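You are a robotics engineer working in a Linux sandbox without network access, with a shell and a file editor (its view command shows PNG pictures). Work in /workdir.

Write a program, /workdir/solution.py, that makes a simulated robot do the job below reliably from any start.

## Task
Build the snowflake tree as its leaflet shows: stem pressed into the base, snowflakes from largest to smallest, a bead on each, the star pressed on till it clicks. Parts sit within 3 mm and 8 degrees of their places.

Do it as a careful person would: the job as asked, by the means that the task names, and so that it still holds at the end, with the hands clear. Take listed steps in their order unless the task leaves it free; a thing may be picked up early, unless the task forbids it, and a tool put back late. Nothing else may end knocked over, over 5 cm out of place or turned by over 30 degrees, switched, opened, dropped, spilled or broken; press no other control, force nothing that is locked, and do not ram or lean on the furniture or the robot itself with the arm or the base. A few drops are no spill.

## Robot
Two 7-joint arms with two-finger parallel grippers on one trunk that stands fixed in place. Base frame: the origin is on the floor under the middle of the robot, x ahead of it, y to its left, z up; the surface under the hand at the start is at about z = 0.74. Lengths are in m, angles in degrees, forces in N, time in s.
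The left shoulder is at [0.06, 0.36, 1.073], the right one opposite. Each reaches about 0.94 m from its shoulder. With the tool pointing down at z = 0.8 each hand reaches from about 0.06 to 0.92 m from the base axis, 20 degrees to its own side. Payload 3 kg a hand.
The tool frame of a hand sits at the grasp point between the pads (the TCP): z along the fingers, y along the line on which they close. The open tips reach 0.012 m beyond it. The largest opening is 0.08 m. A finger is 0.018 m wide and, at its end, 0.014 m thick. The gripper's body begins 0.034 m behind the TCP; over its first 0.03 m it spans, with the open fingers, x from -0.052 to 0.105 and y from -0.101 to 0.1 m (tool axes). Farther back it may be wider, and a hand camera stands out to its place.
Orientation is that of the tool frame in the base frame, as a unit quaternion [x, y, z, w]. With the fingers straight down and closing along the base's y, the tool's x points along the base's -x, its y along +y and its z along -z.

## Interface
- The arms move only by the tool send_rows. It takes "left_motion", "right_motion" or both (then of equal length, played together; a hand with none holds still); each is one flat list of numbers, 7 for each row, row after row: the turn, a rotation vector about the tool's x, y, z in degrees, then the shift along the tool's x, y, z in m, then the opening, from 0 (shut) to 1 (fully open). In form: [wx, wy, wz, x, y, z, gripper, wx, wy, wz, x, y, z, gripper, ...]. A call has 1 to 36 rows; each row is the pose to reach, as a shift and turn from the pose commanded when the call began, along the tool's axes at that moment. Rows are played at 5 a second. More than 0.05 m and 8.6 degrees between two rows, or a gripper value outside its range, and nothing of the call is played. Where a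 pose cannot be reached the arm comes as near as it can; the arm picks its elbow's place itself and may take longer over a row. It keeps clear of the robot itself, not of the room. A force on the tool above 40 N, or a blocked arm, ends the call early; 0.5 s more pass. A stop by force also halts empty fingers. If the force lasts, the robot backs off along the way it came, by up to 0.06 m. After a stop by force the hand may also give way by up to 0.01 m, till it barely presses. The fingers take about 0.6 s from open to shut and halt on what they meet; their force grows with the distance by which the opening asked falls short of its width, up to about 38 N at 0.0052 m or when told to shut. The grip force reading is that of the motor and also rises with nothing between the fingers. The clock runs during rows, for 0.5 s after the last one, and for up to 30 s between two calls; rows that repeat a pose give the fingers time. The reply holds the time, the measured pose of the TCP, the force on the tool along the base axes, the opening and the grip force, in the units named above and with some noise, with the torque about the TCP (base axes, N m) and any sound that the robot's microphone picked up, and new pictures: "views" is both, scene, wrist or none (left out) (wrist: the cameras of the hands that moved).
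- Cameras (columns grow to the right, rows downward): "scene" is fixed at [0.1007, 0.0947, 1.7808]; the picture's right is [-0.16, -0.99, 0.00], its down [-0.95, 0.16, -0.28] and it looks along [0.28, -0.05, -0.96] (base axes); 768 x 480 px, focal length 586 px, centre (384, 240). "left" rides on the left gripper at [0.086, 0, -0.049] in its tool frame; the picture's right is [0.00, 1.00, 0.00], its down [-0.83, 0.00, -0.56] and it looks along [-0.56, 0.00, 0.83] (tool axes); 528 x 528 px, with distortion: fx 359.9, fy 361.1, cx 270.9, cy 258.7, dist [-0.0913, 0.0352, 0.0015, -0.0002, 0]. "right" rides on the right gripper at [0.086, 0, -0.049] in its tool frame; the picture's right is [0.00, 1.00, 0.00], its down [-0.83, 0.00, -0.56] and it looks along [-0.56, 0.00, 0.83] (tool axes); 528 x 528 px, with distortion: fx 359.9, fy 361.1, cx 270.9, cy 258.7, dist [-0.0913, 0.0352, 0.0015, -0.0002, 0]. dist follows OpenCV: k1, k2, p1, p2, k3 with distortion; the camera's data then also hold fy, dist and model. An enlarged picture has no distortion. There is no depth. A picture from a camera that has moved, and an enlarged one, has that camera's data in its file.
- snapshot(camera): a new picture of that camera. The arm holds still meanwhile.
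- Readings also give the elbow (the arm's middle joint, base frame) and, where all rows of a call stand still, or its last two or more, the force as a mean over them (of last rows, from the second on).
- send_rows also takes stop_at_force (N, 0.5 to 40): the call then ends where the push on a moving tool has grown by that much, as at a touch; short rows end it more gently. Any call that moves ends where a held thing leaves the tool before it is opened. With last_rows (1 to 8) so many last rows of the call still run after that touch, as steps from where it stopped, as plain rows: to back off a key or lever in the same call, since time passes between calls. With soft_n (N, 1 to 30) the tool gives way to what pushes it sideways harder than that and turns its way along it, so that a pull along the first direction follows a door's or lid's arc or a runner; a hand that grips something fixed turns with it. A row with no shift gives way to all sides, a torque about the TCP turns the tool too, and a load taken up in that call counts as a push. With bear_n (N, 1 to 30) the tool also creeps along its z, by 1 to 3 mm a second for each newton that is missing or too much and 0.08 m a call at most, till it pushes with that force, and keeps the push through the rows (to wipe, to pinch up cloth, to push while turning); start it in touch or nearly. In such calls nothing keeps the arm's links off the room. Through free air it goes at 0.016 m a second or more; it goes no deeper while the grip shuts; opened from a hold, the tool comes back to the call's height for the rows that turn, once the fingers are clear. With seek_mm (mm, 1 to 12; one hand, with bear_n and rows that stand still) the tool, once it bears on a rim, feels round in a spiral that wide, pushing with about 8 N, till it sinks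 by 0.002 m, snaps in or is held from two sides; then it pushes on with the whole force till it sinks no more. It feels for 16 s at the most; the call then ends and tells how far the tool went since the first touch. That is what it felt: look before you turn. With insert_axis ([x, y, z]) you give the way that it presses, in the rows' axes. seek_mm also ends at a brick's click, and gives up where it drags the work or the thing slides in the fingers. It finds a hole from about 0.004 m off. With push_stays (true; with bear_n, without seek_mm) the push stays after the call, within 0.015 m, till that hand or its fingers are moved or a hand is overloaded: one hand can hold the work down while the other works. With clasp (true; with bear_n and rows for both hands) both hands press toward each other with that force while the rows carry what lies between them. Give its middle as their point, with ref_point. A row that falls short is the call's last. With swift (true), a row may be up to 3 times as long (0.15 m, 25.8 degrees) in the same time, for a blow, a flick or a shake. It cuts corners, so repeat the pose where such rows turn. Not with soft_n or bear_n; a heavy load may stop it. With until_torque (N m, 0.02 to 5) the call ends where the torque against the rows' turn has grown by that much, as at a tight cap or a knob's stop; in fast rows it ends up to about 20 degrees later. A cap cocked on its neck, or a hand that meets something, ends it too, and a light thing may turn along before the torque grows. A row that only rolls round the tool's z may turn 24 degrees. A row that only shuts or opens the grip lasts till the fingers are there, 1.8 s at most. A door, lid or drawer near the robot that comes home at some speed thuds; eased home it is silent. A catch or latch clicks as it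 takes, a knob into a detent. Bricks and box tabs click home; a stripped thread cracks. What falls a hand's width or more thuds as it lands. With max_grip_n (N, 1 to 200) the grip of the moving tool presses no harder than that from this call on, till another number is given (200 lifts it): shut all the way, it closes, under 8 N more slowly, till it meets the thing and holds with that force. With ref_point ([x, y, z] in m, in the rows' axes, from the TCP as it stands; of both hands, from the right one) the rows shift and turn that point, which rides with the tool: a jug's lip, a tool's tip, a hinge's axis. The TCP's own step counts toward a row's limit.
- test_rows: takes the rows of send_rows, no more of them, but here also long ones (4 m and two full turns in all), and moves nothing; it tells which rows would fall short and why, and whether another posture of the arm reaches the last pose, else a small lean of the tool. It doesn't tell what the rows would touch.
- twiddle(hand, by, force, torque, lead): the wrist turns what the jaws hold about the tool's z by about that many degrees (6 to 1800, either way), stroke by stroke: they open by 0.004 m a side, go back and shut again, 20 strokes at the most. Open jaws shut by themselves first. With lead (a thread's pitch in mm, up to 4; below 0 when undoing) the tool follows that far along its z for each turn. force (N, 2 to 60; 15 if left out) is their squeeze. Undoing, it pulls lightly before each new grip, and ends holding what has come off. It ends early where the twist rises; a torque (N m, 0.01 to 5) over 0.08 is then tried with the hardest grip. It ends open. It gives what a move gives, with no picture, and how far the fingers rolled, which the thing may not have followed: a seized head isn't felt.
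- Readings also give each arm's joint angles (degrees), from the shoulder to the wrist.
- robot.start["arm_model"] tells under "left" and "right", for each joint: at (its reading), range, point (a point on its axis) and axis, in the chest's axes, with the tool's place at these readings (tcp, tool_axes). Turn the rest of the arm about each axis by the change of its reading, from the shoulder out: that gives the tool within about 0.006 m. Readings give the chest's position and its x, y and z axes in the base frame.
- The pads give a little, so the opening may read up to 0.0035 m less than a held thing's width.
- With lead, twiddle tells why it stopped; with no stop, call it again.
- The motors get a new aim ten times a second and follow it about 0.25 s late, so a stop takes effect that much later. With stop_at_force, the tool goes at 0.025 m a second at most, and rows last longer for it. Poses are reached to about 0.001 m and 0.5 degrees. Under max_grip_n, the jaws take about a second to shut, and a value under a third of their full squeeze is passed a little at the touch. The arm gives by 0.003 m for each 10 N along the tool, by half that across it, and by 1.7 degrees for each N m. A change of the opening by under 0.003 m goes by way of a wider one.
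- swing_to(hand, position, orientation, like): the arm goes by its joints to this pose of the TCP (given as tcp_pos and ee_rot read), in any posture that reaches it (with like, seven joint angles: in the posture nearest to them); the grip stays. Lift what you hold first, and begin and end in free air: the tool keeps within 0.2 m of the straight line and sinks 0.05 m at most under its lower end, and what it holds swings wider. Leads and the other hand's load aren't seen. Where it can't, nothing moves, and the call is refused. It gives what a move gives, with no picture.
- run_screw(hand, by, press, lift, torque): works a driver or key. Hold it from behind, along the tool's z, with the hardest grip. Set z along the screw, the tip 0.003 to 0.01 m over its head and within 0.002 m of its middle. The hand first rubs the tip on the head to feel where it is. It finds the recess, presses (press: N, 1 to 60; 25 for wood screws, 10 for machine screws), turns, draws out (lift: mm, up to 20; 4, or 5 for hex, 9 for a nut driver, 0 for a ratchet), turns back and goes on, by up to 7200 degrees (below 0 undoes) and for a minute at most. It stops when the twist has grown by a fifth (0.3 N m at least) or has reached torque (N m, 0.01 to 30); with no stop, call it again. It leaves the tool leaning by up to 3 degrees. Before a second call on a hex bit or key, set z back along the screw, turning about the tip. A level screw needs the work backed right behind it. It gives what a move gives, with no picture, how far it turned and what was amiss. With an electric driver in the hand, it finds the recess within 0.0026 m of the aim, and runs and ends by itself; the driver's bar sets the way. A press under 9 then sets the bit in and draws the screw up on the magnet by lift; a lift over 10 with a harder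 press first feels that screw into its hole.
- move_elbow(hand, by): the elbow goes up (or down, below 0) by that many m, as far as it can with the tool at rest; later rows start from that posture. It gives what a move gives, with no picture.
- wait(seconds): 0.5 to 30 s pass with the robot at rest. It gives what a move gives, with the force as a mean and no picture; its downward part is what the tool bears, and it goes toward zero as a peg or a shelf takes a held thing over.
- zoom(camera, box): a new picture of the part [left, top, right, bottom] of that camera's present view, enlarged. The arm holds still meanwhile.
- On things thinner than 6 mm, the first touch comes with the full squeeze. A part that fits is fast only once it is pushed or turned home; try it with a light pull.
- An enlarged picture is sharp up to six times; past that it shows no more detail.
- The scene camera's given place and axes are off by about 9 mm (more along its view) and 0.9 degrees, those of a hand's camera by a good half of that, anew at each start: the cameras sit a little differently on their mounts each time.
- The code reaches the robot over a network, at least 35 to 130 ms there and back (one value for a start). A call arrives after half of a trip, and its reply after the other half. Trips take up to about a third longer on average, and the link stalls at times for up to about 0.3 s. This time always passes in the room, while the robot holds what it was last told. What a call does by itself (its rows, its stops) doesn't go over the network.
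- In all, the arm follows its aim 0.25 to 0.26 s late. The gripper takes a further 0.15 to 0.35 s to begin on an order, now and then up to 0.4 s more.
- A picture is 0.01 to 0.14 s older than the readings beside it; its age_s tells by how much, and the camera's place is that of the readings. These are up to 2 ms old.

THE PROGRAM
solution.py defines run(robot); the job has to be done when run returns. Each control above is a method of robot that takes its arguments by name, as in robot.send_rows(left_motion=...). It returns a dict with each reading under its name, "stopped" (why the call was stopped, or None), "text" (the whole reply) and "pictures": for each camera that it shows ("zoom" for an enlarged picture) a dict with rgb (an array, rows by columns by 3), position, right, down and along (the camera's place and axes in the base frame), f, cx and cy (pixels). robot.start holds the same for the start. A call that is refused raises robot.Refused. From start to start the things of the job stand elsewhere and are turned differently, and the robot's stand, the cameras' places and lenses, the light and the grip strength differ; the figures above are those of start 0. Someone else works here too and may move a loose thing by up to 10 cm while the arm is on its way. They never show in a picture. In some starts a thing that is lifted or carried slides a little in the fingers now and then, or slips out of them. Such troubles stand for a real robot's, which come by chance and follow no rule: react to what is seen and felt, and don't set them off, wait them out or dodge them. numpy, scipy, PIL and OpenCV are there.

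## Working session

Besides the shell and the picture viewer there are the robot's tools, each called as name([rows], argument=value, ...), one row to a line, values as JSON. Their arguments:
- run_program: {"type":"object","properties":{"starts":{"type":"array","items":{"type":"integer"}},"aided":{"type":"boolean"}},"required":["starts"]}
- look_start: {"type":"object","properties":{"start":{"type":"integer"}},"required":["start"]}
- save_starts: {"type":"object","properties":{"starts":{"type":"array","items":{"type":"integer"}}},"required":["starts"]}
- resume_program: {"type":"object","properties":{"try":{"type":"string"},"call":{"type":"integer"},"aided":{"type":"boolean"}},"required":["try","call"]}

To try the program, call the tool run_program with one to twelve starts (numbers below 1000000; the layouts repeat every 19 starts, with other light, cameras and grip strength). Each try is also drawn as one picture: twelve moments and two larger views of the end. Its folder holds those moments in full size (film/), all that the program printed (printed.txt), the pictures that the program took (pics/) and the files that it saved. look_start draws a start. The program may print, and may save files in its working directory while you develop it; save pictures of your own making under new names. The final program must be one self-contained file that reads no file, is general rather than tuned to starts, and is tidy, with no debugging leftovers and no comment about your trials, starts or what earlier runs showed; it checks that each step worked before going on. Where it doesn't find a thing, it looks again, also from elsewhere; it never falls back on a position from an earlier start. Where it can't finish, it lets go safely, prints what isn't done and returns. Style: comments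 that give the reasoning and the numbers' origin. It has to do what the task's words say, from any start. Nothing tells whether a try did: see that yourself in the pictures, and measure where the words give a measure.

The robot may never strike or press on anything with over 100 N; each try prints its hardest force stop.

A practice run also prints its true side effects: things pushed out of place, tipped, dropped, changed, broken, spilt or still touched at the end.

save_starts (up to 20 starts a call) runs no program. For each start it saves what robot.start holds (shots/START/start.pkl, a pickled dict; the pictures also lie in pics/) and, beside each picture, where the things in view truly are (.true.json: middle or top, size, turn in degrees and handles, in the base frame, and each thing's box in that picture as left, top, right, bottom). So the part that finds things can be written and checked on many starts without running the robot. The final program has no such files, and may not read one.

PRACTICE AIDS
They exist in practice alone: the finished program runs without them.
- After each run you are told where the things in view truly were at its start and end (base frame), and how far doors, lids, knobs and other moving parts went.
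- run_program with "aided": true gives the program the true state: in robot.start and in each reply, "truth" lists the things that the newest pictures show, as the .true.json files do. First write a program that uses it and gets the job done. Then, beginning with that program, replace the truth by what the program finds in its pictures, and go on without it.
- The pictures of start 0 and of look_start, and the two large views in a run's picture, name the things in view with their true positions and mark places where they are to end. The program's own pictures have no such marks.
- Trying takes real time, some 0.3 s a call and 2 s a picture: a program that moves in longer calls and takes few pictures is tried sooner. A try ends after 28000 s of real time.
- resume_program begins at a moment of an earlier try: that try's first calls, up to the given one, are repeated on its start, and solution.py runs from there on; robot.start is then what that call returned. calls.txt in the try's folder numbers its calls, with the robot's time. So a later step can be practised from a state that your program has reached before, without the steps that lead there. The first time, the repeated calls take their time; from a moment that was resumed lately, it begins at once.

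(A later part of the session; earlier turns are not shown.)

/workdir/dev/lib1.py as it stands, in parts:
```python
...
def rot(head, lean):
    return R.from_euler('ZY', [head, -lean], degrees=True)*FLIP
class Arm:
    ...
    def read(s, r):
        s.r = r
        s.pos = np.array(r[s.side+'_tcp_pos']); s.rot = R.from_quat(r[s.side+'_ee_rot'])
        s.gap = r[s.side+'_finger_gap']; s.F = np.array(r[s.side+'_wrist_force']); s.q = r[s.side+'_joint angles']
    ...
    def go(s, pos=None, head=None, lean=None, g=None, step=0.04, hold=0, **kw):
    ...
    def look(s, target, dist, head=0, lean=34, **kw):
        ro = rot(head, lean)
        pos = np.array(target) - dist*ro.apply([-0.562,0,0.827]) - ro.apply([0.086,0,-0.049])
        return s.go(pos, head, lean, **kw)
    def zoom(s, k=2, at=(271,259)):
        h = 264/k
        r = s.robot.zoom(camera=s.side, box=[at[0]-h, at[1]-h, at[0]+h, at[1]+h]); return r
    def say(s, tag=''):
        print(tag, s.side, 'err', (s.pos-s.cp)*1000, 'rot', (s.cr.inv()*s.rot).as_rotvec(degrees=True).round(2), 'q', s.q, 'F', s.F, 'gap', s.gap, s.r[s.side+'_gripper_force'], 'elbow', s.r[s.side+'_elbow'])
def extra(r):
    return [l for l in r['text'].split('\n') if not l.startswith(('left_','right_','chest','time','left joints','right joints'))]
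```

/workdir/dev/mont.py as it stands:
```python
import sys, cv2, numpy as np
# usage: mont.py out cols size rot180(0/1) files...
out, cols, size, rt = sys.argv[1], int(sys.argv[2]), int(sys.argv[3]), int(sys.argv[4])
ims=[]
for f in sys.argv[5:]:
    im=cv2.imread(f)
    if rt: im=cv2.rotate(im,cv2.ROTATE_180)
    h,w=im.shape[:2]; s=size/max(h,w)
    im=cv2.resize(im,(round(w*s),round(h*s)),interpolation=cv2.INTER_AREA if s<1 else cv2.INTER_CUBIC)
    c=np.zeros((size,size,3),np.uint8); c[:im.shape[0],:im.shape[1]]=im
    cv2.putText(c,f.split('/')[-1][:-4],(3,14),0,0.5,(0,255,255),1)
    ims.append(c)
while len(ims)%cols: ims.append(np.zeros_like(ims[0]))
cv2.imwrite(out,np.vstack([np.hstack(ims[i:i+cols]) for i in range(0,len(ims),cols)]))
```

run_program(starts=[4])

```text
start 4: the program ran to its end; ended at 45 s after 31 calls; force stops 0; side effects: none; picture: runs/005_start4/film.png
truly, at the start (base frame, m): huge green snowflake middle [0.685, 0.3, 0.766], turned -90.0 degrees; red wooden bead middle [0.722, 0.043, 0.759], turned 55.0 degrees; large white snowflake middle [0.69, -0.255, 0.766], turned -67.0 degrees; red wooden bead middle [0.452, 0.142, 0.759], turned 161.0 degrees; large green snowflake middle [0.54, 0.29, 0.766], turned -44.0 degrees; red wooden bead middle [0.592, -0.079, 0.759], turned 82.0 degrees; medium white snowflake middle [0.55, -0.25, 0.766], turned -21.0 degrees; red wooden bead middle [0.514, -0.097, 0.759], turned 124.0 degrees; medium green snowflake middle [0.7, 0.165, 0.766], turned 2.0 degrees; red wooden bead middle [0.486, 0.102, 0.759], turned 135.0 degrees; small white snowflake middle [0.705, -0.125, 0.766], turned 25.0 degrees; red wooden bead middle [0.541, -0.051, 0.759], turned 28.0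 degrees; small green snowflake middle [0.59, 0.17, 0.766], turned 48.0 degrees; red wooden bead middle [0.457, -0.083, 0.759], turned 140.0 degrees; tree stem middle [0.6, -0.13, 0.845], turned -90.0 degrees; gold star topper middle [0.485, -0.175, 0.783], turned -90.0 degrees
truly, at the end (base frame, m): huge green snowflake middle [0.685, 0.3, 0.766], turned -90.0 degrees; red wooden bead middle [0.722, 0.043, 0.759], turned 55.0 degrees; large white snowflake middle [0.69, -0.255, 0.766], turned -67.0 degrees; red wooden bead middle [0.452, 0.142, 0.759], turned 161.0 degrees; large green snowflake middle [0.54, 0.29, 0.766], turned -44.0 degrees; red wooden bead middle [0.592, -0.079, 0.759], turned 82.0 degrees; medium white snowflake middle [0.55, -0.25, 0.766], turned -21.0 degrees; red wooden bead middle [0.514, -0.097, 0.759], turned 124.0 degrees; medium green snowflake middle [0.7, 0.165, 0.766], turned 2.0 degrees; red wooden bead middle [0.486, 0.102, 0.759], turned 135.0 degrees; small white snowflake middle [0.705, -0.125, 0.766], turned 25.0 degrees; red wooden bead middle [0.541, -0.051, 0.759], turned 28.0 degrees; small green snowflake middle [0.59, 0.17, 0.766], turned 48.0 degrees; red wooden bead middle [0.457, -0.083, 0.759], turned 140.0 degrees; tree stem middle [0.6, -0.13, 0.845], turned -90.0 degrees; gold star topper middle [0.485, -0.175, 0.783], turned -90.0 degrees
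 right err [-0.9     0.1268 -0.8635] rot [0.04 0.01 0.07] q [62.8, -20.7, -36.4, 131.1, 51.3, 49.9, -93.5] F [-0.4 -0.3  0.1] gap 0.0802 0.0 elbow [0.0792, -0.4273, 1.3941]
 left err [0.2 0.5 0.4] rot [-0.18 -0.03  0.19] q [20.2, -35.7, -21.8, 158.5, -29.9, 23.2, -157.7] F [-0.3 -0.1 -0.1] gap 0.08 0.0 elbow [-0.045, 0.4318, 1.373]
 right err [ 0.6 -0.4  0.8] rot [-0.18 -0.03  0.19] q [37.3, -37.0, -31.1, 155.6, -47.5, 29.9, -137.4] F [-0.2 -0.9  0.5] gap 0.0802 0.1 elbow [-0.0214, -0.4741, 1.3689]
 left err [ 2.6341 -1.3     1.7397] rot [-0.07 -0.06  0.22] q [25.8, 20.5, -27.8, 134.7, -48.3, -10.9, -127.7] F [-0.8  0.2  0. ] gap 0.08 0.1 elbow [0.2373, 0.3167, 1.3419]
 left err [ 1.1341  0.1    -0.2603] rot [-0.07  0.08  0.22] q [86.9, 18.1, -82.7, 163.6, -31.7, -24.1, -137.0] F [ 0.6 -0.1  0.4] gap 0.08 0.1 elbow [0.1472, 0.2545, 1.3687]
 left err [-1.0659 -1.1     1.0397] rot [ 0.14 -0.17 -0.08] q [46.7, 25.3, -32.4, 128.7, -32.8, -3.2, -125.9] F [-0.1  0.2  1.1] gap 0.08 0.0 elbow [0.2274, 0.2461, 1.3301]
 left err [-0.9659 -1.3     0.5397] rot [-0.11  0.08 -0.03] q [85.3, 23.2, -67.1, 148.3, -35.7, -12.2, -116.8] F [-0.3  0.1 -1. ] gap 0.08 0.1 elbow [0.1501, 0.2118, 1.3508]
 left err [ 2.7835 -0.8    -0.9447] rot [0.   0.08 0.  ] q [163.2, 31.3, -128.8, 164.3, 32.3, 8.7, -174.6] F [ 0.4  0.6 -0.8] gap 0.08 0.1 elbow [-0.0372, 0.2637, 1.3695]
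 right err [-0.4432  0.3    -0.9507] rot [-0.07 -0.17  0.22] q [31.3, 8.6, -24.4, 136.5, -28.0, 2.5, -143.9] F [ 0.2 -0.9 -0.6] gap 0.0802 0.0 elbow [0.183, -0.3259, 1.3761]
 right err [ 1.8568 -3.2     1.7493] rot [-0.18  0.08  0.19] q [27.7, -12.3, -23.0, 154.9, -72.6, 7.3, -105.7] F [1.4 0.1 0.1] gap 0.0802 0.0 elbow [0.0825, -0.385, 1.4009]
 right err [ 1.5568 -1.4     0.7493] rot [-0.29 -0.28  0.15] q [36.0, 15.3, -17.0, 124.0, -36.7, 11.9, -124.9] F [-0.2  0.8  0.6] gap 0.0802 0.1 elbow [0.201, -0.2852, 1.3546]
 right err [-0.1899  1.8    -0.5388] rot [-0.18 -0.03  0.19] q [44.2, -13.6, -12.9, 143.4, -47.0, 27.6, -110.8] F [-0.2 -0.1 -0.2] gap 0.0802 0.1 elbow [0.0758, -0.3682, 1.401]
 right err [-0.1432 -2.3    -2.3507] rot [-0.18 -0.17  0.19] q [47.4, 19.0, -12.7, 118.7, -47.0, 21.2, -102.2] F [-0.2 -0.2 -0.8] gap 0.0802 0.0 elbow [0.1938, -0.2409, 1.3479]
```

```bash
cd /workdir; f=(runs/005_start4/pics/*zoom.png); python3 dev/mont.py /tmp/a.png 4 400 0 ${f[@]} runs/005_start4/pics/0[1-9]?_left.png runs/005_start4/pics/0[1-9]?_right.png; tail -32 runs/005_start4/printed.txt | cut -c1-60 | head -5
```

```text
 right err [-0.9     0.1268 -0.8635] rot [0.04 0.01 0.07] q 
 left err [0.2 0.5 0.4] rot [-0.18 -0.03  0.19] q [20.2, -35
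 right err [ 0.6 -0.4  0.8] rot [-0.18 -0.03  0.19] q [37.3,
 left err [ 2.6341 -1.3     1.7397] rot [-0.07 -0.06  0.22] 
 left err [ 1.1341  0.1    -0.2603] rot [-0.07  0.08  0.22] 
```

View /tmp/a.png

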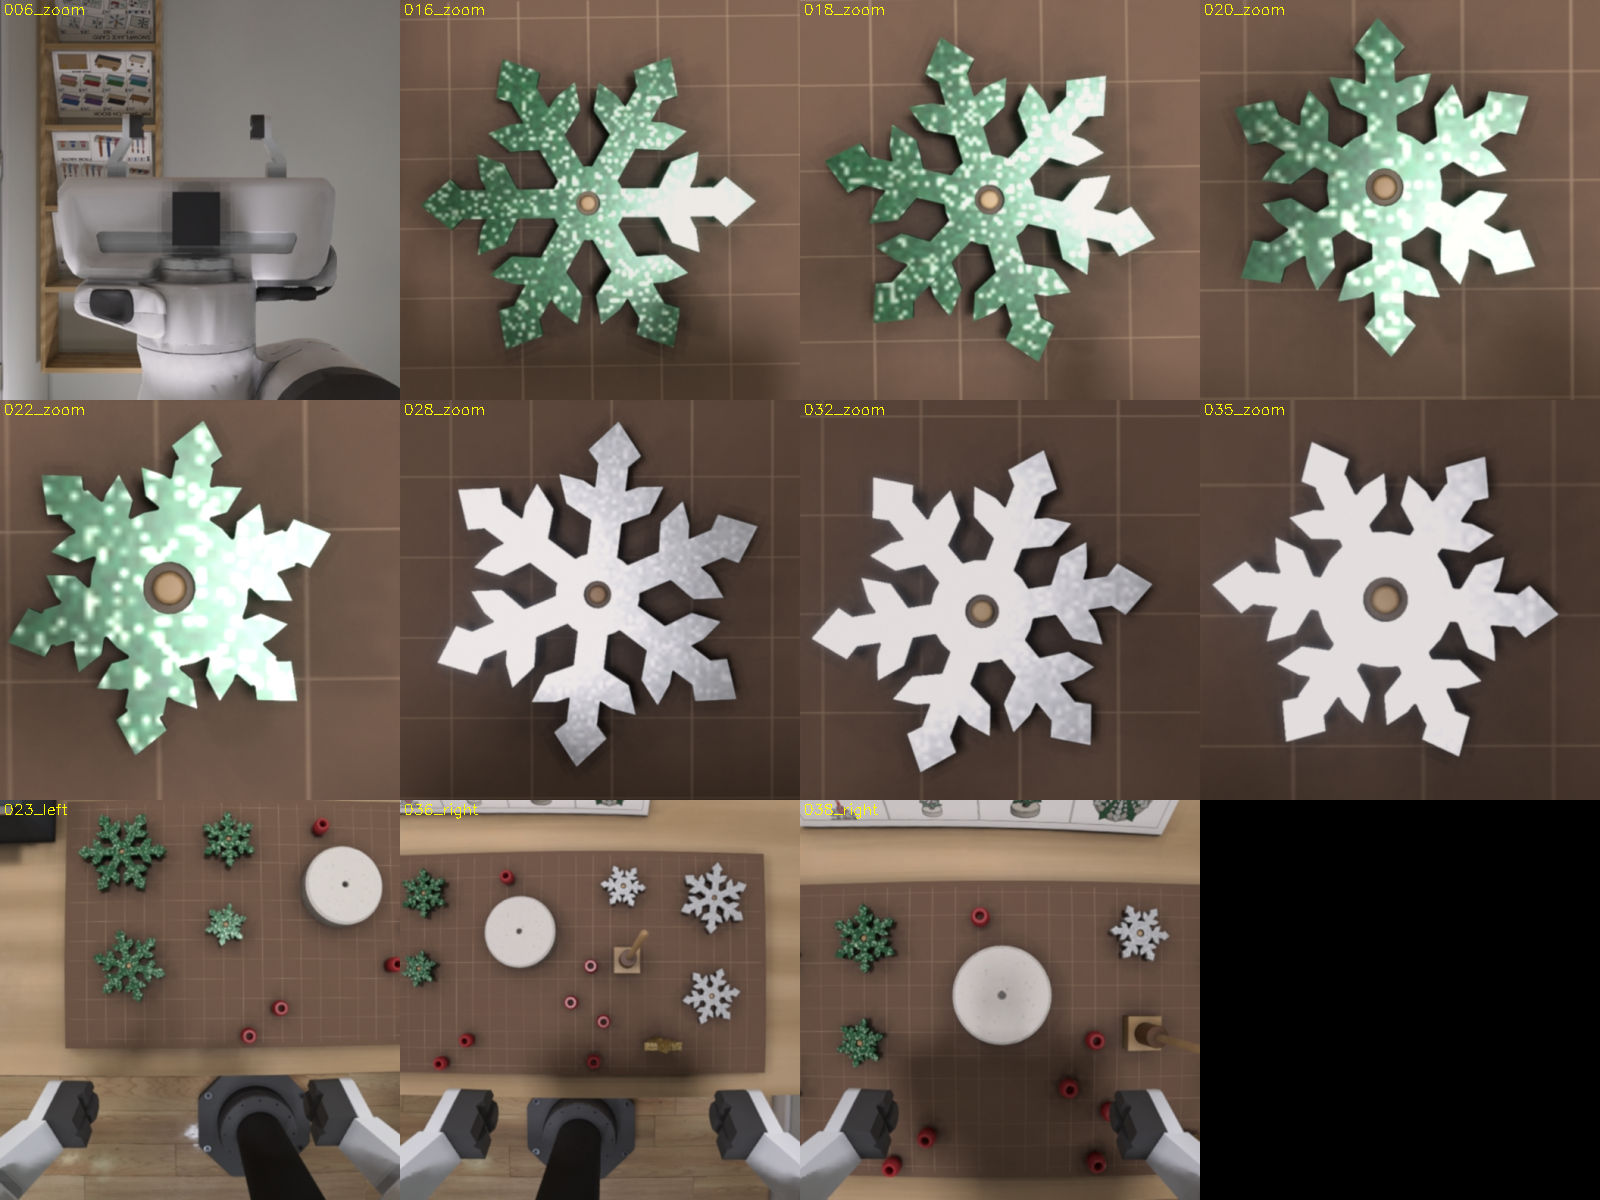

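```bash
cd /workdir; cat >> dev/lib1.py <<'EOF'
def tr(r, word):
    return [(t['name'][:14], t['centre'], t['yaw'], t['tilt'], t['foot_top_z']) for t in r.get('truth', []) if word in t['name']]
def settle(A, n=2):
    for i in range(n):
        A.go(hold=1)
EOF
cat > dev/e4.py <<'EOF'
def run(robot):
    L, Rr = Arm(robot,'left'), Arm(robot,'right')
    o = np.array([0.15,0,0])
    L.go([0.5,0.35,1.1]); 
    S = o+[0.45,-0.13,0.92]; B = o+[0.49,0.02,0.92]
    Rr.go(S+[0,0,0.06], -180, 0, g=0.4); Rr.go(S, step=0.02); Rr.say('at stem')
    for i in range(3): Rr.go(hold=1); Rr.say('hold')
    r = robot.wait(seconds=2); Rr.read(r); Rr.say('wait')
    r = Rr.go(g=0, hold=1, views='wrist'); Rr.say('grip'); print(extra(r), tr(r,'stem'))
    r = Rr.go(S+[0,0,0.04], step=0.01, views='wrist'); Rr.say('lift'); print(extra(r), tr(r,'stem'))
    r = Rr.go(B+[0,0,0.04], step=0.03, hold=2, views='wrist'); Rr.say('over'); print(extra(r), tr(r,'stem'))
    r = Rr.go(B+[0,0,-0.0], step=0.003, stop_at_force=4, views='wrist'); Rr.say('touch'); print(Rr.pos, extra(r), tr(r,'stem'))
    for f in (8,15,25):
        r = Rr.go(hold=8, bear_n=f, views='wrist'); Rr.say('press'); print(Rr.pos, extra(r), tr(r,'stem'), tr(r,'base'))
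    r = Rr.go(g=0.4, hold=2); Rr.go(Rr.cp+[0,0,0.06], views='wrist'); print(tr(Rr.r,'stem'))
    Rr.go([0.5,-0.3,1.05])
    Rr.look(B+[0,0,-0.06], 0.28, -90-180, -45); Rr.zoom(1.6); print(tr(Rr.zoom(1.6),'stem'))
EOF
cat dev/lib1.py dev/e4.py > solution.py
```

```text
(no output)
```

run_program(starts=[4], aided=true)

```text
start 4: the program ran to its end; ended at 34 s after 20 calls; force stops 0; side effects: none; picture: runs/006_start4/film.png
truly, at the start (base frame, m): huge green snowflake middle [0.685, 0.3, 0.766], turned -90.0 degrees; red wooden bead middle [0.722, 0.043, 0.759], turned 55.0 degrees; large white snowflake middle [0.69, -0.255, 0.766], turned -67.0 degrees; red wooden bead middle [0.452, 0.142, 0.759], turned 161.0 degrees; large green snowflake middle [0.54, 0.29, 0.766], turned -44.0 degrees; red wooden bead middle [0.592, -0.079, 0.759], turned 82.0 degrees; medium white snowflake middle [0.55, -0.25, 0.766], turned -21.0 degrees; red wooden bead middle [0.514, -0.097, 0.759], turned 124.0 degrees; medium green snowflake middle [0.7, 0.165, 0.766], turned 2.0 degrees; red wooden bead middle [0.486, 0.102, 0.759], turned 135.0 degrees; small white snowflake middle [0.705, -0.125, 0.766], turned 25.0 degrees; red wooden bead middle [0.541, -0.051, 0.759], turned 28.0 degrees; small green snowflake middle [0.59, 0.17, 0.766], turned 48.0 degrees; red wooden bead middle [0.457, -0.083, 0.759], turned 140.0 degrees; tree stem middle [0.6, -0.13, 0.845], turned -90.0 degrees; gold star topper middle [0.485, -0.175, 0.783], turned -90.0 degrees
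truly, at the end (base frame, m): huge green snowflake middle [0.685, 0.3, 0.766], turned -90.0 degrees; red wooden bead middle [0.722, 0.043, 0.759], turned 55.0 degrees; large white snowflake middle [0.69, -0.255, 0.766], turned -67.0 degrees; red wooden bead middle [0.452, 0.142, 0.759], turned 161.0 degrees; large green snowflake middle [0.54, 0.29, 0.766], turned -44.0 degrees; red wooden bead middle [0.592, -0.079, 0.759], turned 82.0 degrees; medium white snowflake middle [0.55, -0.25, 0.766], turned -21.0 degrees; red wooden bead middle [0.514, -0.097, 0.759], turned 124.0 degrees; medium green snowflake middle [0.7, 0.165, 0.766], turned 2.0 degrees; red wooden bead middle [0.486, 0.102, 0.759], turned 135.0 degrees; small white snowflake middle [0.705, -0.125, 0.766], turned 25.0 degrees; red wooden bead middle [0.541, -0.051, 0.759], turned 28.0 degrees; small green snowflake middle [0.59, 0.17, 0.766], turned 48.0 degrees; red wooden bead middle [0.457, -0.083, 0.759], turned 140.0 degrees; tree stem middle [0.641, 0.021, 0.851], turned -90.0 degrees; gold star topper middle [0.485, -0.175, 0.783], turned -90.0 degrees
ld right err [-0.1 -0.7 -0.4] rot [ 0. -0.  0.] q [17.1, 17.8, 6.1, 118.9, -2.7, 43.4, 24.8] F [-0.2  0.   0.3] gap 0.0322 0.1 elbow [0.2217, -0.3008, 1.3472]
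wait right err [-0.1 -0.7 -0.4] rot [ 0. -0.  0.] q [17.1, 17.8, 6.1, 118.9, -2.7, 43.4, 24.8] F [0.3 0.3 0.8] gap 0.0322 0.0 elbow [0.2217, -0.3008, 1.3472]
grip right err [-0.1 -0.7 -0.4] rot [-0.11 -0.    0.  ] q [17.1, 17.8, 6.1, 118.9, -2.6, 43.4, 24.8] F [-0.4  0.   0.4] gap 0.0062 31.5 elbow [0.2217, -0.3008, 1.3472]
[] [('tree stem', [0.6, -0.13, 0.846], -90.0, 0, [0.753, 0.938])]
lift right err [-0.4 -1.8  0.7] rot [ 0. -0.  0.] q [16.8, 13.9, 6.4, 117.6, -2.0, 48.6, 24.3] F [ 0.2  0.1 -0.9] gap 0.0062 30.7 elbow [0.2071, -0.3053, 1.3617]
[] [('tree stem', [0.6, -0.131, 0.887], -90.0, 0, [0.794, 0.979])]
over right err [0.  0.2 1.9] rot [ 0. -0.  0.] q [26.1, 31.7, 8.6, 90.1, -5.3, 58.5, 36.2] F [0.5 1.4 0. ] gap 0.0062 30.5 elbow [0.268, -0.2437, 1.2995]
[] [('tree stem', [0.64, 0.02, 0.888], -90.0, 0, [0.795, 0.98])]
stopped: stopped in row 11 (right hand): the force on the tool changed by as much as was asked; the commanded pose now lies on the row's line, as far along as the tool got
touch right err [0. 0. 0.] rot [0. 0. 0.] q [26.2, 33.7, 8.4, 91.1, -5.6, 55.6, 36.4] F [-0.1 -0.4 -2.6] gap 0.0062 31.1 elbow [0.2715, -0.2413, 1.2887]
[0.6407 0.0195 0.9339] ["stopped in row 11 (right hand): the force on the tool changed by as much as was asked; the commanded pose now lies on the row's line, as far along as the tool got"] [('tree stem', [0.64, 0.02, 0.86], -90.0, 0, [0.767, 0.953])]
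stopped: None
press right err [0. 0. 0.] rot [0. 0. 0.] q [26.2, 34.0, 8.4, 91.3, -5.6, 54.9, 36.4] F [-1.2 -0.5  7.4] gap 0.0062 31.4 elbow [0.2751, -0.2425, 1.2917]
[0.641  0.0202 0.9304] [] [('tree stem', [0.641, 0.02, 0.856], -90.0, 0, [0.764, 0.949])] []
stopped: None
press right err [0. 0. 0.] rot [0. 0. 0.] q [26.3, 34.5, 8.3, 91.3, -5.7, 54.3, 36.5] F [-1.9 -0.8 15. ] gap 0.0062 31.0 elbow [0.279, -0.2421, 1.2879]
[0.6417 0.0208 0.9254] ['heard: snap'] [('tree stem', [0.641, 0.021, 0.851], -90.0, 1, [0.759, 0.944])] []
stopped: None
press right err [0. 0. 0.] rot [0. 0. 0.] q [26.5, 34.9, 8.1, 90.6, -5.9, 54.7, 36.6] F [-1.9 -1.1 25.8] gap 0.0062 30.7 elbow [0.2764, -0.2407, 1.2857]
[0.6429 0.0214 0.9252] [] [('tree stem', [0.642, 0.021, 0.851], -90.0, 1, [0.759, 0.944])] []
[('tree stem', [0.641, 0.021, 0.851], -90.0, 0, [0.759, 0.944])]
[('tree stem', [0.641, 0.021, 0.851], -90.0, 0, [0.759, 0.944])]
```

```bash
cd /workdir; d=$(ls -d runs/* | tail -1); cat $d/printed.txt | cut -c1-420
```

```text
at stem right err [-0.5 -0.7 -0.1] rot [ 0. -0.  0.] q [17.1, 17.8, 6.1, 118.9, -2.6, 43.5, 24.8] F [-0.7  0.7 -0.3] gap 0.0322 0.1 elbow [0.2245, -0.2977, 1.3467]
hold right err [-0.1 -0.7 -0.4] rot [ 0. -0.  0.] q [17.1, 17.8, 6.1, 118.9, -2.7, 43.4, 24.8] F [-0.7  0.   0.3] gap 0.0322 0.0 elbow [0.2217, -0.3008, 1.3472]
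hold right err [-0.1 -0.7 -0.4] rot [ 0. -0.  0.] q [17.1, 17.8, 6.1, 118.9, -2.7, 43.4, 24.8] F [ 0.2  0.  -0.6] gap 0.0322 0.2 elbow [0.2217, -0.3008, 1.3472]
hold right err [-0.1 -0.7 -0.4] rot [ 0. -0.  0.] q [17.1, 17.8, 6.1, 118.9, -2.7, 43.4, 24.8] F [-0.2  0.   0.3] gap 0.0322 0.1 elbow [0.2217, -0.3008, 1.3472]
wait right err [-0.1 -0.7 -0.4] rot [ 0. -0.  0.] q [17.1, 17.8, 6.1, 118.9, -2.7, 43.4, 24.8] F [0.3 0.3 0.8] gap 0.0322 0.0 elbow [0.2217, -0.3008, 1.3472]
grip right err [-0.1 -0.7 -0.4] rot [-0.11 -0.    0.  ] q [17.1, 17.8, 6.1, 118.9, -2.6, 43.4, 24.8] F [-0.4  0.   0.4] gap 0.0062 31.5 elbow [0.2217, -0.3008, 1.3472]
[] [('tree stem', [0.6, -0.13, 0.846], -90.0, 0, [0.753, 0.938])]
lift right err [-0.4 -1.8  0.7] rot [ 0. -0.  0.] q [16.8, 13.9, 6.4, 117.6, -2.0, 48.6, 24.3] F [ 0.2  0.1 -0.9] gap 0.0062 30.7 elbow [0.2071, -0.3053, 1.3617]
[] [('tree stem', [0.6, -0.131, 0.887], -90.0, 0, [0.794, 0.979])]
over right err [0.  0.2 1.9] rot [ 0. -0.  0.] q [26.1, 31.7, 8.6, 90.1, -5.3, 58.5, 36.2] F [0.5 1.4 0. ] gap 0.0062 30.5 elbow [0.268, -0.2437, 1.2995]
[] [('tree stem', [0.64, 0.02, 0.888], -90.0, 0, [0.795, 0.98])]
stopped: stopped in row 11 (right hand): the force on the tool changed by as much as was asked; the commanded pose now lies on the row's line, as far along as the tool got
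touch right err [0. 0. 0.] rot [0. 0. 0.] q [26.2, 33.7, 8.4, 91.1, -5.6, 55.6, 36.4] F [-0.1 -0.4 -2.6] gap 0.0062 31.1 elbow [0.2715, -0.2413, 1.2887]
[0.6407 0.0195 0.9339] ["stopped in row 11 (right hand): the force on the tool changed by as much as was asked; the commanded pose now lies on the row's line, as far along as the tool got"] [('tree stem', [0.64, 0.02, 0.86], -90.0, 0, [0.767, 0.953])]
stopped: None
press right err [0. 0. 0.] rot [0. 0. 0.] q [26.2, 34.0, 8.4, 91.3, -5.6, 54.9, 36.4] F [-1.2 -0.5  7.4] gap 0.0062 31.4 elbow [0.2751, -0.2425, 1.2917]
[0.641  0.0202 0.9304] [] [('tree stem', [0.641, 0.02, 0.856], -90.0, 0, [0.764, 0.949])] []
stopped: None
press right err [0. 0. 0.] rot [0. 0. 0.] q [26.3, 34.5, 8.3, 91.3, -5.7, 54.3, 36.5] F [-1.9 -0.8 15. ] gap 0.0062 31.0 elbow [0.279, -0.2421, 1.2879]
[0.6417 0.0208 0.9254] ['heard: snap'] [('tree stem', [0.641, 0.021, 0.851], -90.0, 1, [0.759, 0.944])] []
stopped: None
press right err [0. 0. 0.] rot [0. 0. 0.] q [26.5, 34.9, 8.1, 90.6, -5.9, 54.7, 36.6] F [-1.9 -1.1 25.8] gap 0.0062 30.7 elbow [0.2764, -0.2407, 1.2857]
[0.6429 0.0214 0.9252] [] [('tree stem', [0.642, 0.021, 0.851], -90.0, 1, [0.759, 0.944])] []
[('tree stem', [0.641, 0.021, 0.851], -90.0, 0, [0.759, 0.944])]
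[('tree stem', [0.641, 0.021, 0.851], -90.0, 0, [0.759, 0.944])]
```

```bash
cd /workdir; cat runs/006_start4/calls.txt | tail -8; cat >> dev/lib1.py <<'EOF'
def reach(A, p, head=None, lean=None, n=3, tol=0.0003, verbose=False, **kw):
    p = np.array(p, float)
    A.go(p, head, lean, hold=1, **kw)
    for i in range(n):
        e = p - A.pos
        if verbose: print('   reach err', e*1000)
        if np.abs(e).max() < tol: break
        A.go(A.cp+e, hold=1)
    if verbose: print('   final err', (p-A.pos)*1000)
EOF
cat > dev/e5.py <<'EOF'
def run(robot):
    L, Rr = Arm(robot,'left'), Arm(robot,'right')
    T = np.array([0.641,0.021,0.944])
    Rr.go([0.5,-0.3,1.08], g=1); Rr.go(head=0)
    Rr.go(T+[-0.02,0,0.04])
    for x,y in [(0,0),(0.02,0),(0.026,0),(0.035,0),(0.05,0),(0.065,0),(0.086,0),(0.035,0.02),(0.055,0.012),(-0.026,0),(-0.04,0),(-0.06,0)]:
        p = T - rot(0,0).apply([x,y,0])
        reach(Rr, p+[0,0,-0.015], verbose=True, step=0.02)
        r = Rr.go(p+[0,0,-0.13], step=0.01, stop_at_force=2.5)
        print('probe', x, y, 'depth', T[2]-Rr.pos[2], Rr.F)
        Rr.go(p+[0,0,-0.015], step=0.02)
    Rr.go(p+[0,0,0.05], step=0.02)
EOF
cat dev/lib1.py dev/e5.py > solution.py
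```

```text
13 22.7 s send_rows
14 25.1 s send_rows
15 26.8 s send_rows
16 27.8 s send_rows
17 30.2 s send_rows
18 33.6 s send_rows
19 33.6 s zoom
20 33.7 s zoom
```

resume_program(try="006_start4", call=16, aided=true)

```text
start 4: the program ran to its end; ended at 149 s after 74 calls; force stops 0; side effects: none; picture: runs/007_start4/film.png
truly, at the start (base frame, m): huge green snowflake middle [0.685, 0.3, 0.766], turned -90.0 degrees; red wooden bead middle [0.722, 0.043, 0.759], turned 55.0 degrees; large white snowflake middle [0.69, -0.255, 0.766], turned -67.0 degrees; red wooden bead middle [0.452, 0.142, 0.759], turned 161.0 degrees; large green snowflake middle [0.54, 0.29, 0.766], turned -44.0 degrees; red wooden bead middle [0.592, -0.079, 0.759], turned 82.0 degrees; medium white snowflake middle [0.55, -0.25, 0.766], turned -21.0 degrees; red wooden bead middle [0.514, -0.097, 0.759], turned 124.0 degrees; medium green snowflake middle [0.7, 0.165, 0.766], turned 2.0 degrees; red wooden bead middle [0.486, 0.102, 0.759], turned 135.0 degrees; small white snowflake middle [0.705, -0.125, 0.766], turned 25.0 degrees; red wooden bead middle [0.541, -0.051, 0.759], turned 28.0 degrees; small green snowflake middle [0.59, 0.17, 0.766], turned 48.0 degrees; red wooden bead middle [0.457, -0.083, 0.759], turned 140.0 degrees; tree stem middle [0.6, -0.13, 0.845], turned -90.0 degrees; gold star topper middle [0.485, -0.175, 0.783], turned -90.0 degrees
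truly, at the end (base frame, m): huge green snowflake middle [0.685, 0.3, 0.766], turned -90.0 degrees; red wooden bead middle [0.722, 0.043, 0.759], turned 55.0 degrees; large white snowflake middle [0.69, -0.255, 0.766], turned -67.0 degrees; red wooden bead middle [0.452, 0.142, 0.759], turned 161.0 degrees; large green snowflake middle [0.54, 0.29, 0.766], turned -44.0 degrees; red wooden bead middle [0.592, -0.079, 0.759], turned 82.0 degrees; medium white snowflake middle [0.55, -0.25, 0.766], turned -21.0 degrees; red wooden bead middle [0.514, -0.097, 0.759], turned 124.0 degrees; medium green snowflake middle [0.7, 0.165, 0.766], turned 2.0 degrees; red wooden bead middle [0.486, 0.102, 0.759], turned 135.0 degrees; small white snowflake middle [0.705, -0.125, 0.766], turned 25.0 degrees; red wooden bead middle [0.541, -0.051, 0.759], turned 28.0 degrees; small green snowflake middle [0.59, 0.17, 0.766], turned 48.0 degrees; red wooden bead middle [0.457, -0.083, 0.759], turned 140.0 degrees; tree stem middle [0.641, 0.021, 0.852], turned -90.0 degrees; gold star topper middle [0.485, -0.175, 0.783], turned -90.0 degrees
e, as far along as the tool got
probe 0.035 0 depth 0.08419999999999994 [ 0.3  0.  -0.4]
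   reach err [-0.3 -0.7  1.7]
   reach err [ 0.  -0.5 -1. ]
   reach err [-0.2 -0.4 -0. ]
   final err [-0.2 -0.4 -0. ]
stopped: stopped in row 8 (right hand): the force on the tool changed by as much as was asked; the commanded pose now lies on the row's line, as far along as the tool got
probe 0.05 0 depth 0.07919999999999994 [ 0.1 -0.1  0.1]
   reach err [-0.2  0.4 -1.4]
   reach err [ 0.5 -0.8 -0.1]
   reach err [-0.1  0.3  0.2]
   final err [0.  0.3 0.3]
stopped: stopped in row 7 (right hand): the force on the tool changed by as much as was asked; the commanded pose now lies on the row's line, as far along as the tool got
probe 0.065 0 depth 0.07309999999999994 [-0.8  0.2 -0.3]
   reach err [-0.4  1.  -0.7]
   reach err [0.1 0.2 0.4]
   reach err [ 0.8 -0.5 -0.7]
   final err [0.1 0.3 0.4]
stopped: stopped in row 5 (right hand): the force on the tool changed by as much as was asked; the commanded pose now lies on the row's line, as far along as the tool got
probe 0.086 0 depth 0.054099999999999926 [-0.5 -1.  -0.2]
   reach err [ 1.1 -1.6  1.9]
   reach err [-0.1  0.5 -0.6]
   reach err [-0.8 -0.2 -0.7]
   final err [-0.8 -0.2 -0.7]
stopped: stopped in row 11 (right hand): the force on the tool changed by as much as was asked; the commanded pose now lies on the row's line, as far along as the tool got
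probe 0.035 0.02 depth 0.1087999999999999 [-0.4  0.3  0.7]
   reach err [ 0.6  0.4 -1.5]
   reach err [-0.3 -0.1 -0.4]
   reach err [-0.2  0.1  0.8]
   final err [-0.1  0.1 -1.6]
probe 0.055 0.012 depth 0.12729999999999997 [-0.3 -0.5 -0.4]
   reach err [ 1.3 -0.8 -1.4]
   reach err [ 0.1  0.8 -0.2]
   reach err [-0.2 -0.2 -0. ]
   final err [-0.2 -0.2 -0. ]
stopped: stopped in row 9 (right hand): the force on the tool changed by as much as was asked; the commanded pose now lies on the row's line, as far along as the tool got
probe -0.026 0 depth 0.08999999999999997 [-0.3 -0.7  0.6]
   reach err [ 0.1 -0.3 -1.3]
   reach err [ 0.  -0.3  0.1]
   final err [ 0.  -0.3  0.1]
stopped: stopped in row 4 (right hand): the force on the tool changed by as much as was asked; the commanded pose now lies on the row's line, as far along as the tool got
probe -0.04 0 depth 0.04489999999999994 [ 0.3 -0.6  1.1]
   reach err [ 0.1 -0.5  2.3]
   reach err [-0.3  0.5 -0.7]
   reach err [-0.2  0.4 -0.6]
   final err [ 0.4 -0.1  0.7]
probe -0.06 0 depth 0.13019999999999998 [ 0.6 -1.1  0.1]
```

```bash
cd /workdir; d=$(ls -d runs/* | tail -1); cat $d/printed.txt | grep -v stopped | cut -c1-420 | head -42; grep probe $d/printed.txt
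```

```text
   reach err [-2.9 -0.7 -0.8]
   reach err [ 0.3  1.5 -0. ]
   reach err [ 0.  -0.8 -0.7]
   final err [ 0.6  0.2 -0.6]
probe 0 0 depth 0.0343 [-0.7  0.3  0.9]
   reach err [ 0.2 -1.5  0.9]
   reach err [ 0.5  0.  -0.8]
   reach err [ 0.5  0.  -0.7]
   final err [0.4 0.1 0.2]
probe 0.02 0 depth 0.08839999999999992 [0.5 0.5 1.5]
   reach err [-0.5  1.9 -0.8]
   reach err [-0.2 -0.2  0.5]
   reach err [-0.2 -0.2  0.4]
   final err [ 0.1  0.  -1.2]
probe 0.026 0 depth 0.08979999999999999 [-0.9  0.7  0.7]
   reach err [ 0.8 -0.3 -0.2]
   reach err [0.1 0.4 0.7]
   reach err [-0.5  0.2  0.1]
   final err [0.9 0.1 0.1]
probe 0.035 0 depth 0.08419999999999994 [ 0.3  0.  -0.4]
   reach err [-0.3 -0.7  1.7]
   reach err [ 0.  -0.5 -1. ]
   reach err [-0.2 -0.4 -0. ]
   final err [-0.2 -0.4 -0. ]
probe 0.05 0 depth 0.07919999999999994 [ 0.1 -0.1  0.1]
   reach err [-0.2  0.4 -1.4]
   reach err [ 0.5 -0.8 -0.1]
   reach err [-0.1  0.3  0.2]
   final err [0.  0.3 0.3]
probe 0.065 0 depth 0.07309999999999994 [-0.8  0.2 -0.3]
   reach err [-0.4  1.  -0.7]
   reach err [0.1 0.2 0.4]
   reach err [ 0.8 -0.5 -0.7]
   final err [0.1 0.3 0.4]
probe 0.086 0 depth 0.054099999999999926 [-0.5 -1.  -0.2]
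   reach err [ 1.1 -1.6  1.9]
   reach err [-0.1  0.5 -0.6]
   reach err [-0.8 -0.2 -0.7]
   final err [-0.8 -0.2 -0.7]
probe 0.035 0.02 depth 0.1087999999999999 [-0.4  0.3  0.7]
   reach err [ 0.6  0.4 -1.5]
   reach err [-0.3 -0.1 -0.4]
probe 0 0 depth 0.0343 [-0.7  0.3  0.9]
probe 0.02 0 depth 0.08839999999999992 [0.5 0.5 1.5]
probe 0.026 0 depth 0.08979999999999999 [-0.9  0.7  0.7]
probe 0.035 0 depth 0.08419999999999994 [ 0.3  0.  -0.4]
probe 0.05 0 depth 0.07919999999999994 [ 0.1 -0.1  0.1]
probe 0.065 0 depth 0.07309999999999994 [-0.8  0.2 -0.3]
probe 0.086 0 depth 0.054099999999999926 [-0.5 -1.  -0.2]
probe 0.035 0.02 depth 0.1087999999999999 [-0.4  0.3  0.7]
probe 0.055 0.012 depth 0.12729999999999997 [-0.3 -0.5 -0.4]
probe -0.026 0 depth 0.08999999999999997 [-0.3 -0.7  0.6]
probe -0.04 0 depth 0.04489999999999994 [ 0.3 -0.6  1.1]
probe -0.06 0 depth 0.13019999999999998 [ 0.6 -1.1  0.1]
```

```bash
cd /workdir; cat > dev/e6.py <<'EOF'
def flake(A, robot, C, Rad, head, place_head, T, seat, lean=0, depth=0.07, name=''):
    h = np.array([np.cos(np.radians(head)), np.sin(np.radians(head)), 0])
    d = 0.635*Rad+0.002
    G = C - d*h + [0,0,0.006]
    A.go(A.cp*[1,1,0]+[0,0,1.0]); A.go(G*[1,1,0]+[0,0,1.0], head, lean, g=min(1,(1.08*Rad+0.014)/0.08))
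    A.go(G+[0,0,0.03]); reach(A, G, step=0.01, n=2); A.say('at flake')
    r = A.go(g=0, hold=2, views='wrist', max_grip_n=25); A.say('grip'); print(extra(r), tr(r,name))
    r = A.go(G+[0,0,0.03], step=0.01, views='wrist'); A.say('lift'); print(extra(r), tr(r,name))
    A.go(G*[1,1,0]+[0,0,0.975])
    h = np.array([np.cos(np.radians(place_head)), np.sin(np.radians(place_head)), 0])
    P = T - d*h + [0,0,0.006+0.002]
    A.go(P+[0,0,0.02], place_head); reach(A, P+[0,0,0.008], n=2); r = A.go(views='wrist'); A.say('over'); print(extra(r), tr(r,name), tr(r,'stem'))
    r = A.go(A.cp-[0,0,0.02], step=0.003, stop_at_force=3, views='wrist'); A.say('on'); print(extra(r), tr(r,name), tr(r,'stem'))
    r = A.go(A.cp*[1,1,0]+[0,0,max(P[2]-depth, seat+0.008)], step=0.005, stop_at_force=3, views='wrist'); A.say('down'); print(extra(r), tr(r,name), tr(r,'stem'))
    r = A.go(g=min(1,(1.08*Rad+0.014)/0.08), hold=3, views='wrist'); print('let go', extra(r), tr(r,name), tr(r,'stem'))
    A.go(A.cp*[1,1,0]+[0,0,0.99], step=0.02)
def bead(A, robot, C, head, place_head, T, seat, lean=0, depth=0.03):
    G = C + [0,0,0.0065 if lean==0 else 0.0085]
    A.go(A.cp*[1,1,0]+[0,0,1.0]); A.go(G*[1,1,0]+[0,0,1.0], head, lean, g=0.45)
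    A.go(G+[0,0,0.03]); reach(A, G, step=0.01, n=2); A.say('at bead')
    r = A.go(g=0, hold=2, views='wrist', max_grip_n=15); A.say('grip'); print(extra(r))
    r = A.go(G+[0,0,0.03], step=0.01, views='wrist'); A.say('lift'); print(extra(r), [b for b in tr(r,'bead') if b[1][2]>0.77])
    A.go(G*[1,1,0]+[0,0,0.985])
    P = T + G - C + [0,0,0.0075]
    A.go(P+[0,0,0.02], place_head); reach(A, P+[0,0,0.008], n=2); r = A.go(views='wrist'); A.say('over'); print(extra(r), [b for b in tr(r,'bead') if b[1][2]>0.77], tr(r,'stem'))
    r = A.go(A.cp-[0,0,0.025], step=0.003, stop_at_force=3, views='wrist'); A.say('on'); print(extra(r), [b for b in tr(r,'bead') if b[1][2]>0.77], tr(r,'stem'))
    r = A.go(A.cp*[1,1,0]+[0,0,max(P[2]-depth, seat+0.016)], step=0.005, stop_at_force=3, views='wrist'); A.say('down'); print(extra(r), [b for b in tr(r,'bead') if b[1][2]>0.77], tr(r,'stem'))
    r = A.go(g=0.45, hold=3, views='wrist'); print('let go', extra(r), [b for b in tr(r,'bead') if b[1][2]>0.77], tr(r,'stem'))
    A.go(A.cp*[1,1,0]+[0,0,0.99], step=0.02)
def run(robot):
    L, Rr = Arm(robot,'left'), Arm(robot,'right')
    T = np.array([0.641,0.021,0.944])
    Rr.go([0.5,-0.3,1.08], g=1); Rr.go(head=0); L.go(head=0)
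    flake(L, robot, np.array([0.685,0.3,0.766]), 0.057, 0, 0, T, 0.799, name='huge')
    bead(L, robot, np.array([0.486,0.102,0.7595]), 0, 0, T, 0.803, depth=0.04)
    L.go([0.5,0.35,1.05])
    # white: tips at -67+60k -> notch bisector at -37+60k; on the tree the tips lie along x, bisector at +-30
    flake(Rr, robot, np.array([0.69,-0.255,0.766]), 0.052, -37, 30, T, 0.818, name='large white')
    bead(Rr, robot, np.array([0.514,-0.097,0.7595]), 0, 0, T, 0.822, lean=34, depth=0.09)
    Rr.go([0.5,-0.3,1.05])
    Rr.look(T+[0,0,-0.1], 0.28, -90, -45); r=Rr.zoom(1.6); print(r['truth'])
EOF
cat dev/lib1.py dev/e6.py > solution.py
```

```text
(no output)
```

resume_program(try="006_start4", call=16, aided=true)

```text
start 4: the program ran to its end; ended at 157 s after 81 calls; force stops 3, the hardest at 61 N; side effects: none; picture: runs/008_start4/film.png
truly, at the start (base frame, m): huge green snowflake middle [0.685, 0.3, 0.766], turned -90.0 degrees; red wooden bead middle [0.722, 0.043, 0.759], turned 55.0 degrees; large white snowflake middle [0.69, -0.255, 0.766], turned -67.0 degrees; red wooden bead middle [0.452, 0.142, 0.759], turned 161.0 degrees; large green snowflake middle [0.54, 0.29, 0.766], turned -44.0 degrees; red wooden bead middle [0.592, -0.079, 0.759], turned 82.0 degrees; medium white snowflake middle [0.55, -0.25, 0.766], turned -21.0 degrees; red wooden bead middle [0.514, -0.097, 0.759], turned 124.0 degrees; medium green snowflake middle [0.7, 0.165, 0.766], turned 2.0 degrees; red wooden bead middle [0.486, 0.102, 0.759], turned 135.0 degrees; small white snowflake middle [0.705, -0.125, 0.766], turned 25.0 degrees; red wooden bead middle [0.541, -0.051, 0.759], turned 28.0 degrees; small green snowflake middle [0.59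, 0.17, 0.766], turned 48.0 degrees; red wooden bead middle [0.457, -0.083, 0.759], turned 140.0 degrees; tree stem middle [0.6, -0.13, 0.845], turned -90.0 degrees; gold star topper middle [0.485, -0.175, 0.783], turned -90.0 degrees
truly, at the end (base frame, m): huge green snowflake middle [0.641, 0.02, 0.8], turned -90.0 degrees; red wooden bead middle [0.722, 0.043, 0.759], turned 55.0 degrees; large white snowflake middle [0.64, 0.021, 0.819], turned 0.0 degrees; red wooden bead middle [0.452, 0.142, 0.759], turned 161.0 degrees; large green snowflake middle [0.54, 0.29, 0.766], turned -44.0 degrees; red wooden bead middle [0.592, -0.079, 0.759], turned 82.0 degrees; medium white snowflake middle [0.55, -0.25, 0.766], turned -21.0 degrees; red wooden bead middle [0.514, -0.097, 0.759], turned 124.0 degrees; medium green snowflake middle [0.7, 0.165, 0.766], turned 2.0 degrees; red wooden bead middle [0.641, 0.02, 0.81], turned 135.0 degrees; small white snowflake middle [0.705, -0.125, 0.766], turned 25.0 degrees; red wooden bead middle [0.541, -0.051, 0.759], turned 28.0 degrees; small green snowflake middle [0.59, 0.17, 0.766], turned 48.0 degrees; red wooden bead middle [0.457, -0.083, 0.759], turned 140.0 degrees; tree stem middle [0.641, 0.021, 0.852], turned -90.0 degrees; gold star topper middle [0.485, -0.175, 0.783], turned -89.0 degrees
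641, 0.02, 0.81], 135.0, 0, [0.802, 0.817])] [('tree stem', [0.641, 0.021, 0.852], -90.0, 0, [0.759, 0.944])]
[{'name': 'huge green snowflake', 'centre': [0.641, 0.02, 0.8], 'size': [0.114, 0.099, 0.004], 'yaw': -90.0, 'tilt': 0, 'foot_top_z': [0.798, 0.802]}, {'name': 'red wooden bead', 'centre': [0.722, 0.043, 0.759], 'size': [0.021, 0.021, 0.015], 'yaw': 55.0, 'tilt': 0, 'foot_top_z': [0.752, 0.767]}, {'name': 'large white snowflake', 'centre': [0.64, 0.021, 0.819], 'size': [0.104, 0.09, 0.004], 'yaw': 0.0, 'tilt': 0, 'foot_top_z': [0.817, 0.821]}, {'name': 'red wooden bead', 'centre': [0.452, 0.142, 0.759], 'size': [0.021, 0.021, 0.015], 'yaw': 161.0, 'tilt': 0, 'foot_top_z': [0.752, 0.767]}, {'name': 'large green snowflake', 'centre': [0.54, 0.29, 0.766], 'size': [0.094, 0.081, 0.004], 'yaw': -44.0, 'tilt': 0, 'foot_top_z': [0.764, 0.768]}, {'name': 'red wooden bead', 'centre': [0.592, -0.079, 0.759], 'size': [0.021, 0.021, 0.015], 'yaw': 82.0, 'tilt': 0, 'foot_top_z': [0.752, 0.767]}, {'name': 'medium white snowflake', 'centre': [0.55, -0.25, 0.766], 'size': [0.084, 0.073, 0.004], 'yaw': -21.0, 'tilt': 0, 'foot_top_z': [0.764, 0.768]}, {'name': 'red wooden bead', 'centre': [0.514, -0.097, 0.759], 'size': [0.021, 0.021, 0.015], 'yaw': 124.0, 'tilt': 0, 'foot_top_z': [0.752, 0.767]}, {'name': 'medium green snowflake', 'centre': [0.7, 0.165, 0.766], 'size': [0.074, 0.064, 0.004], 'yaw': 2.0, 'tilt': 0, 'foot_top_z': [0.764, 0.768]}, {'name': 'red wooden bead', 'centre': [0.641, 0.02, 0.81], 'size': [0.021, 0.021, 0.015], 'yaw': 135.0, 'tilt': 0, 'foot_top_z': [0.802, 0.817]}, {'name': 'small white snowflake', 'centre': [0.705, -0.125, 0.766], 'size': [0.064, 0.055, 0.004], 'yaw': 25.0, 'tilt': 0, 'foot_top_z': [0.764, 0.768]}, {'name': 'red wooden bead', 'centre': [0.541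, -0.051, 0.759], 'size': [0.021, 0.021, 0.015], 'yaw': 28.0, 'tilt': 0, 'foot_top_z': [0.752, 0.767]}, {'name': 'small green snowflake', 'centre': [0.59, 0.17, 0.766], 'size': [0.054, 0.047, 0.004], 'yaw': 48.0, 'tilt': 0, 'foot_top_z': [0.764, 0.768]}, {'name': 'red wooden bead', 'centre': [0.457, -0.083, 0.759], 'size': [0.021, 0.021, 0.015], 'yaw': 140.0, 'tilt': 0, 'foot_top_z': [0.752, 0.767]}, {'name': 'tree stem', 'centre': [0.641, 0.021, 0.852], 'size': [0.024, 0.024, 0.185], 'yaw': -90.0, 'tilt': 0, 'foot_top_z': [0.759, 0.944]}, {'name': 'gold star topper', 'centre': [0.485, -0.175, 0.783], 'size': [0.049, 0.013, 0.062], 'yaw': -89.0, 'tilt': 0, 'foot_top_z': [0.752, 0.814]}]
```

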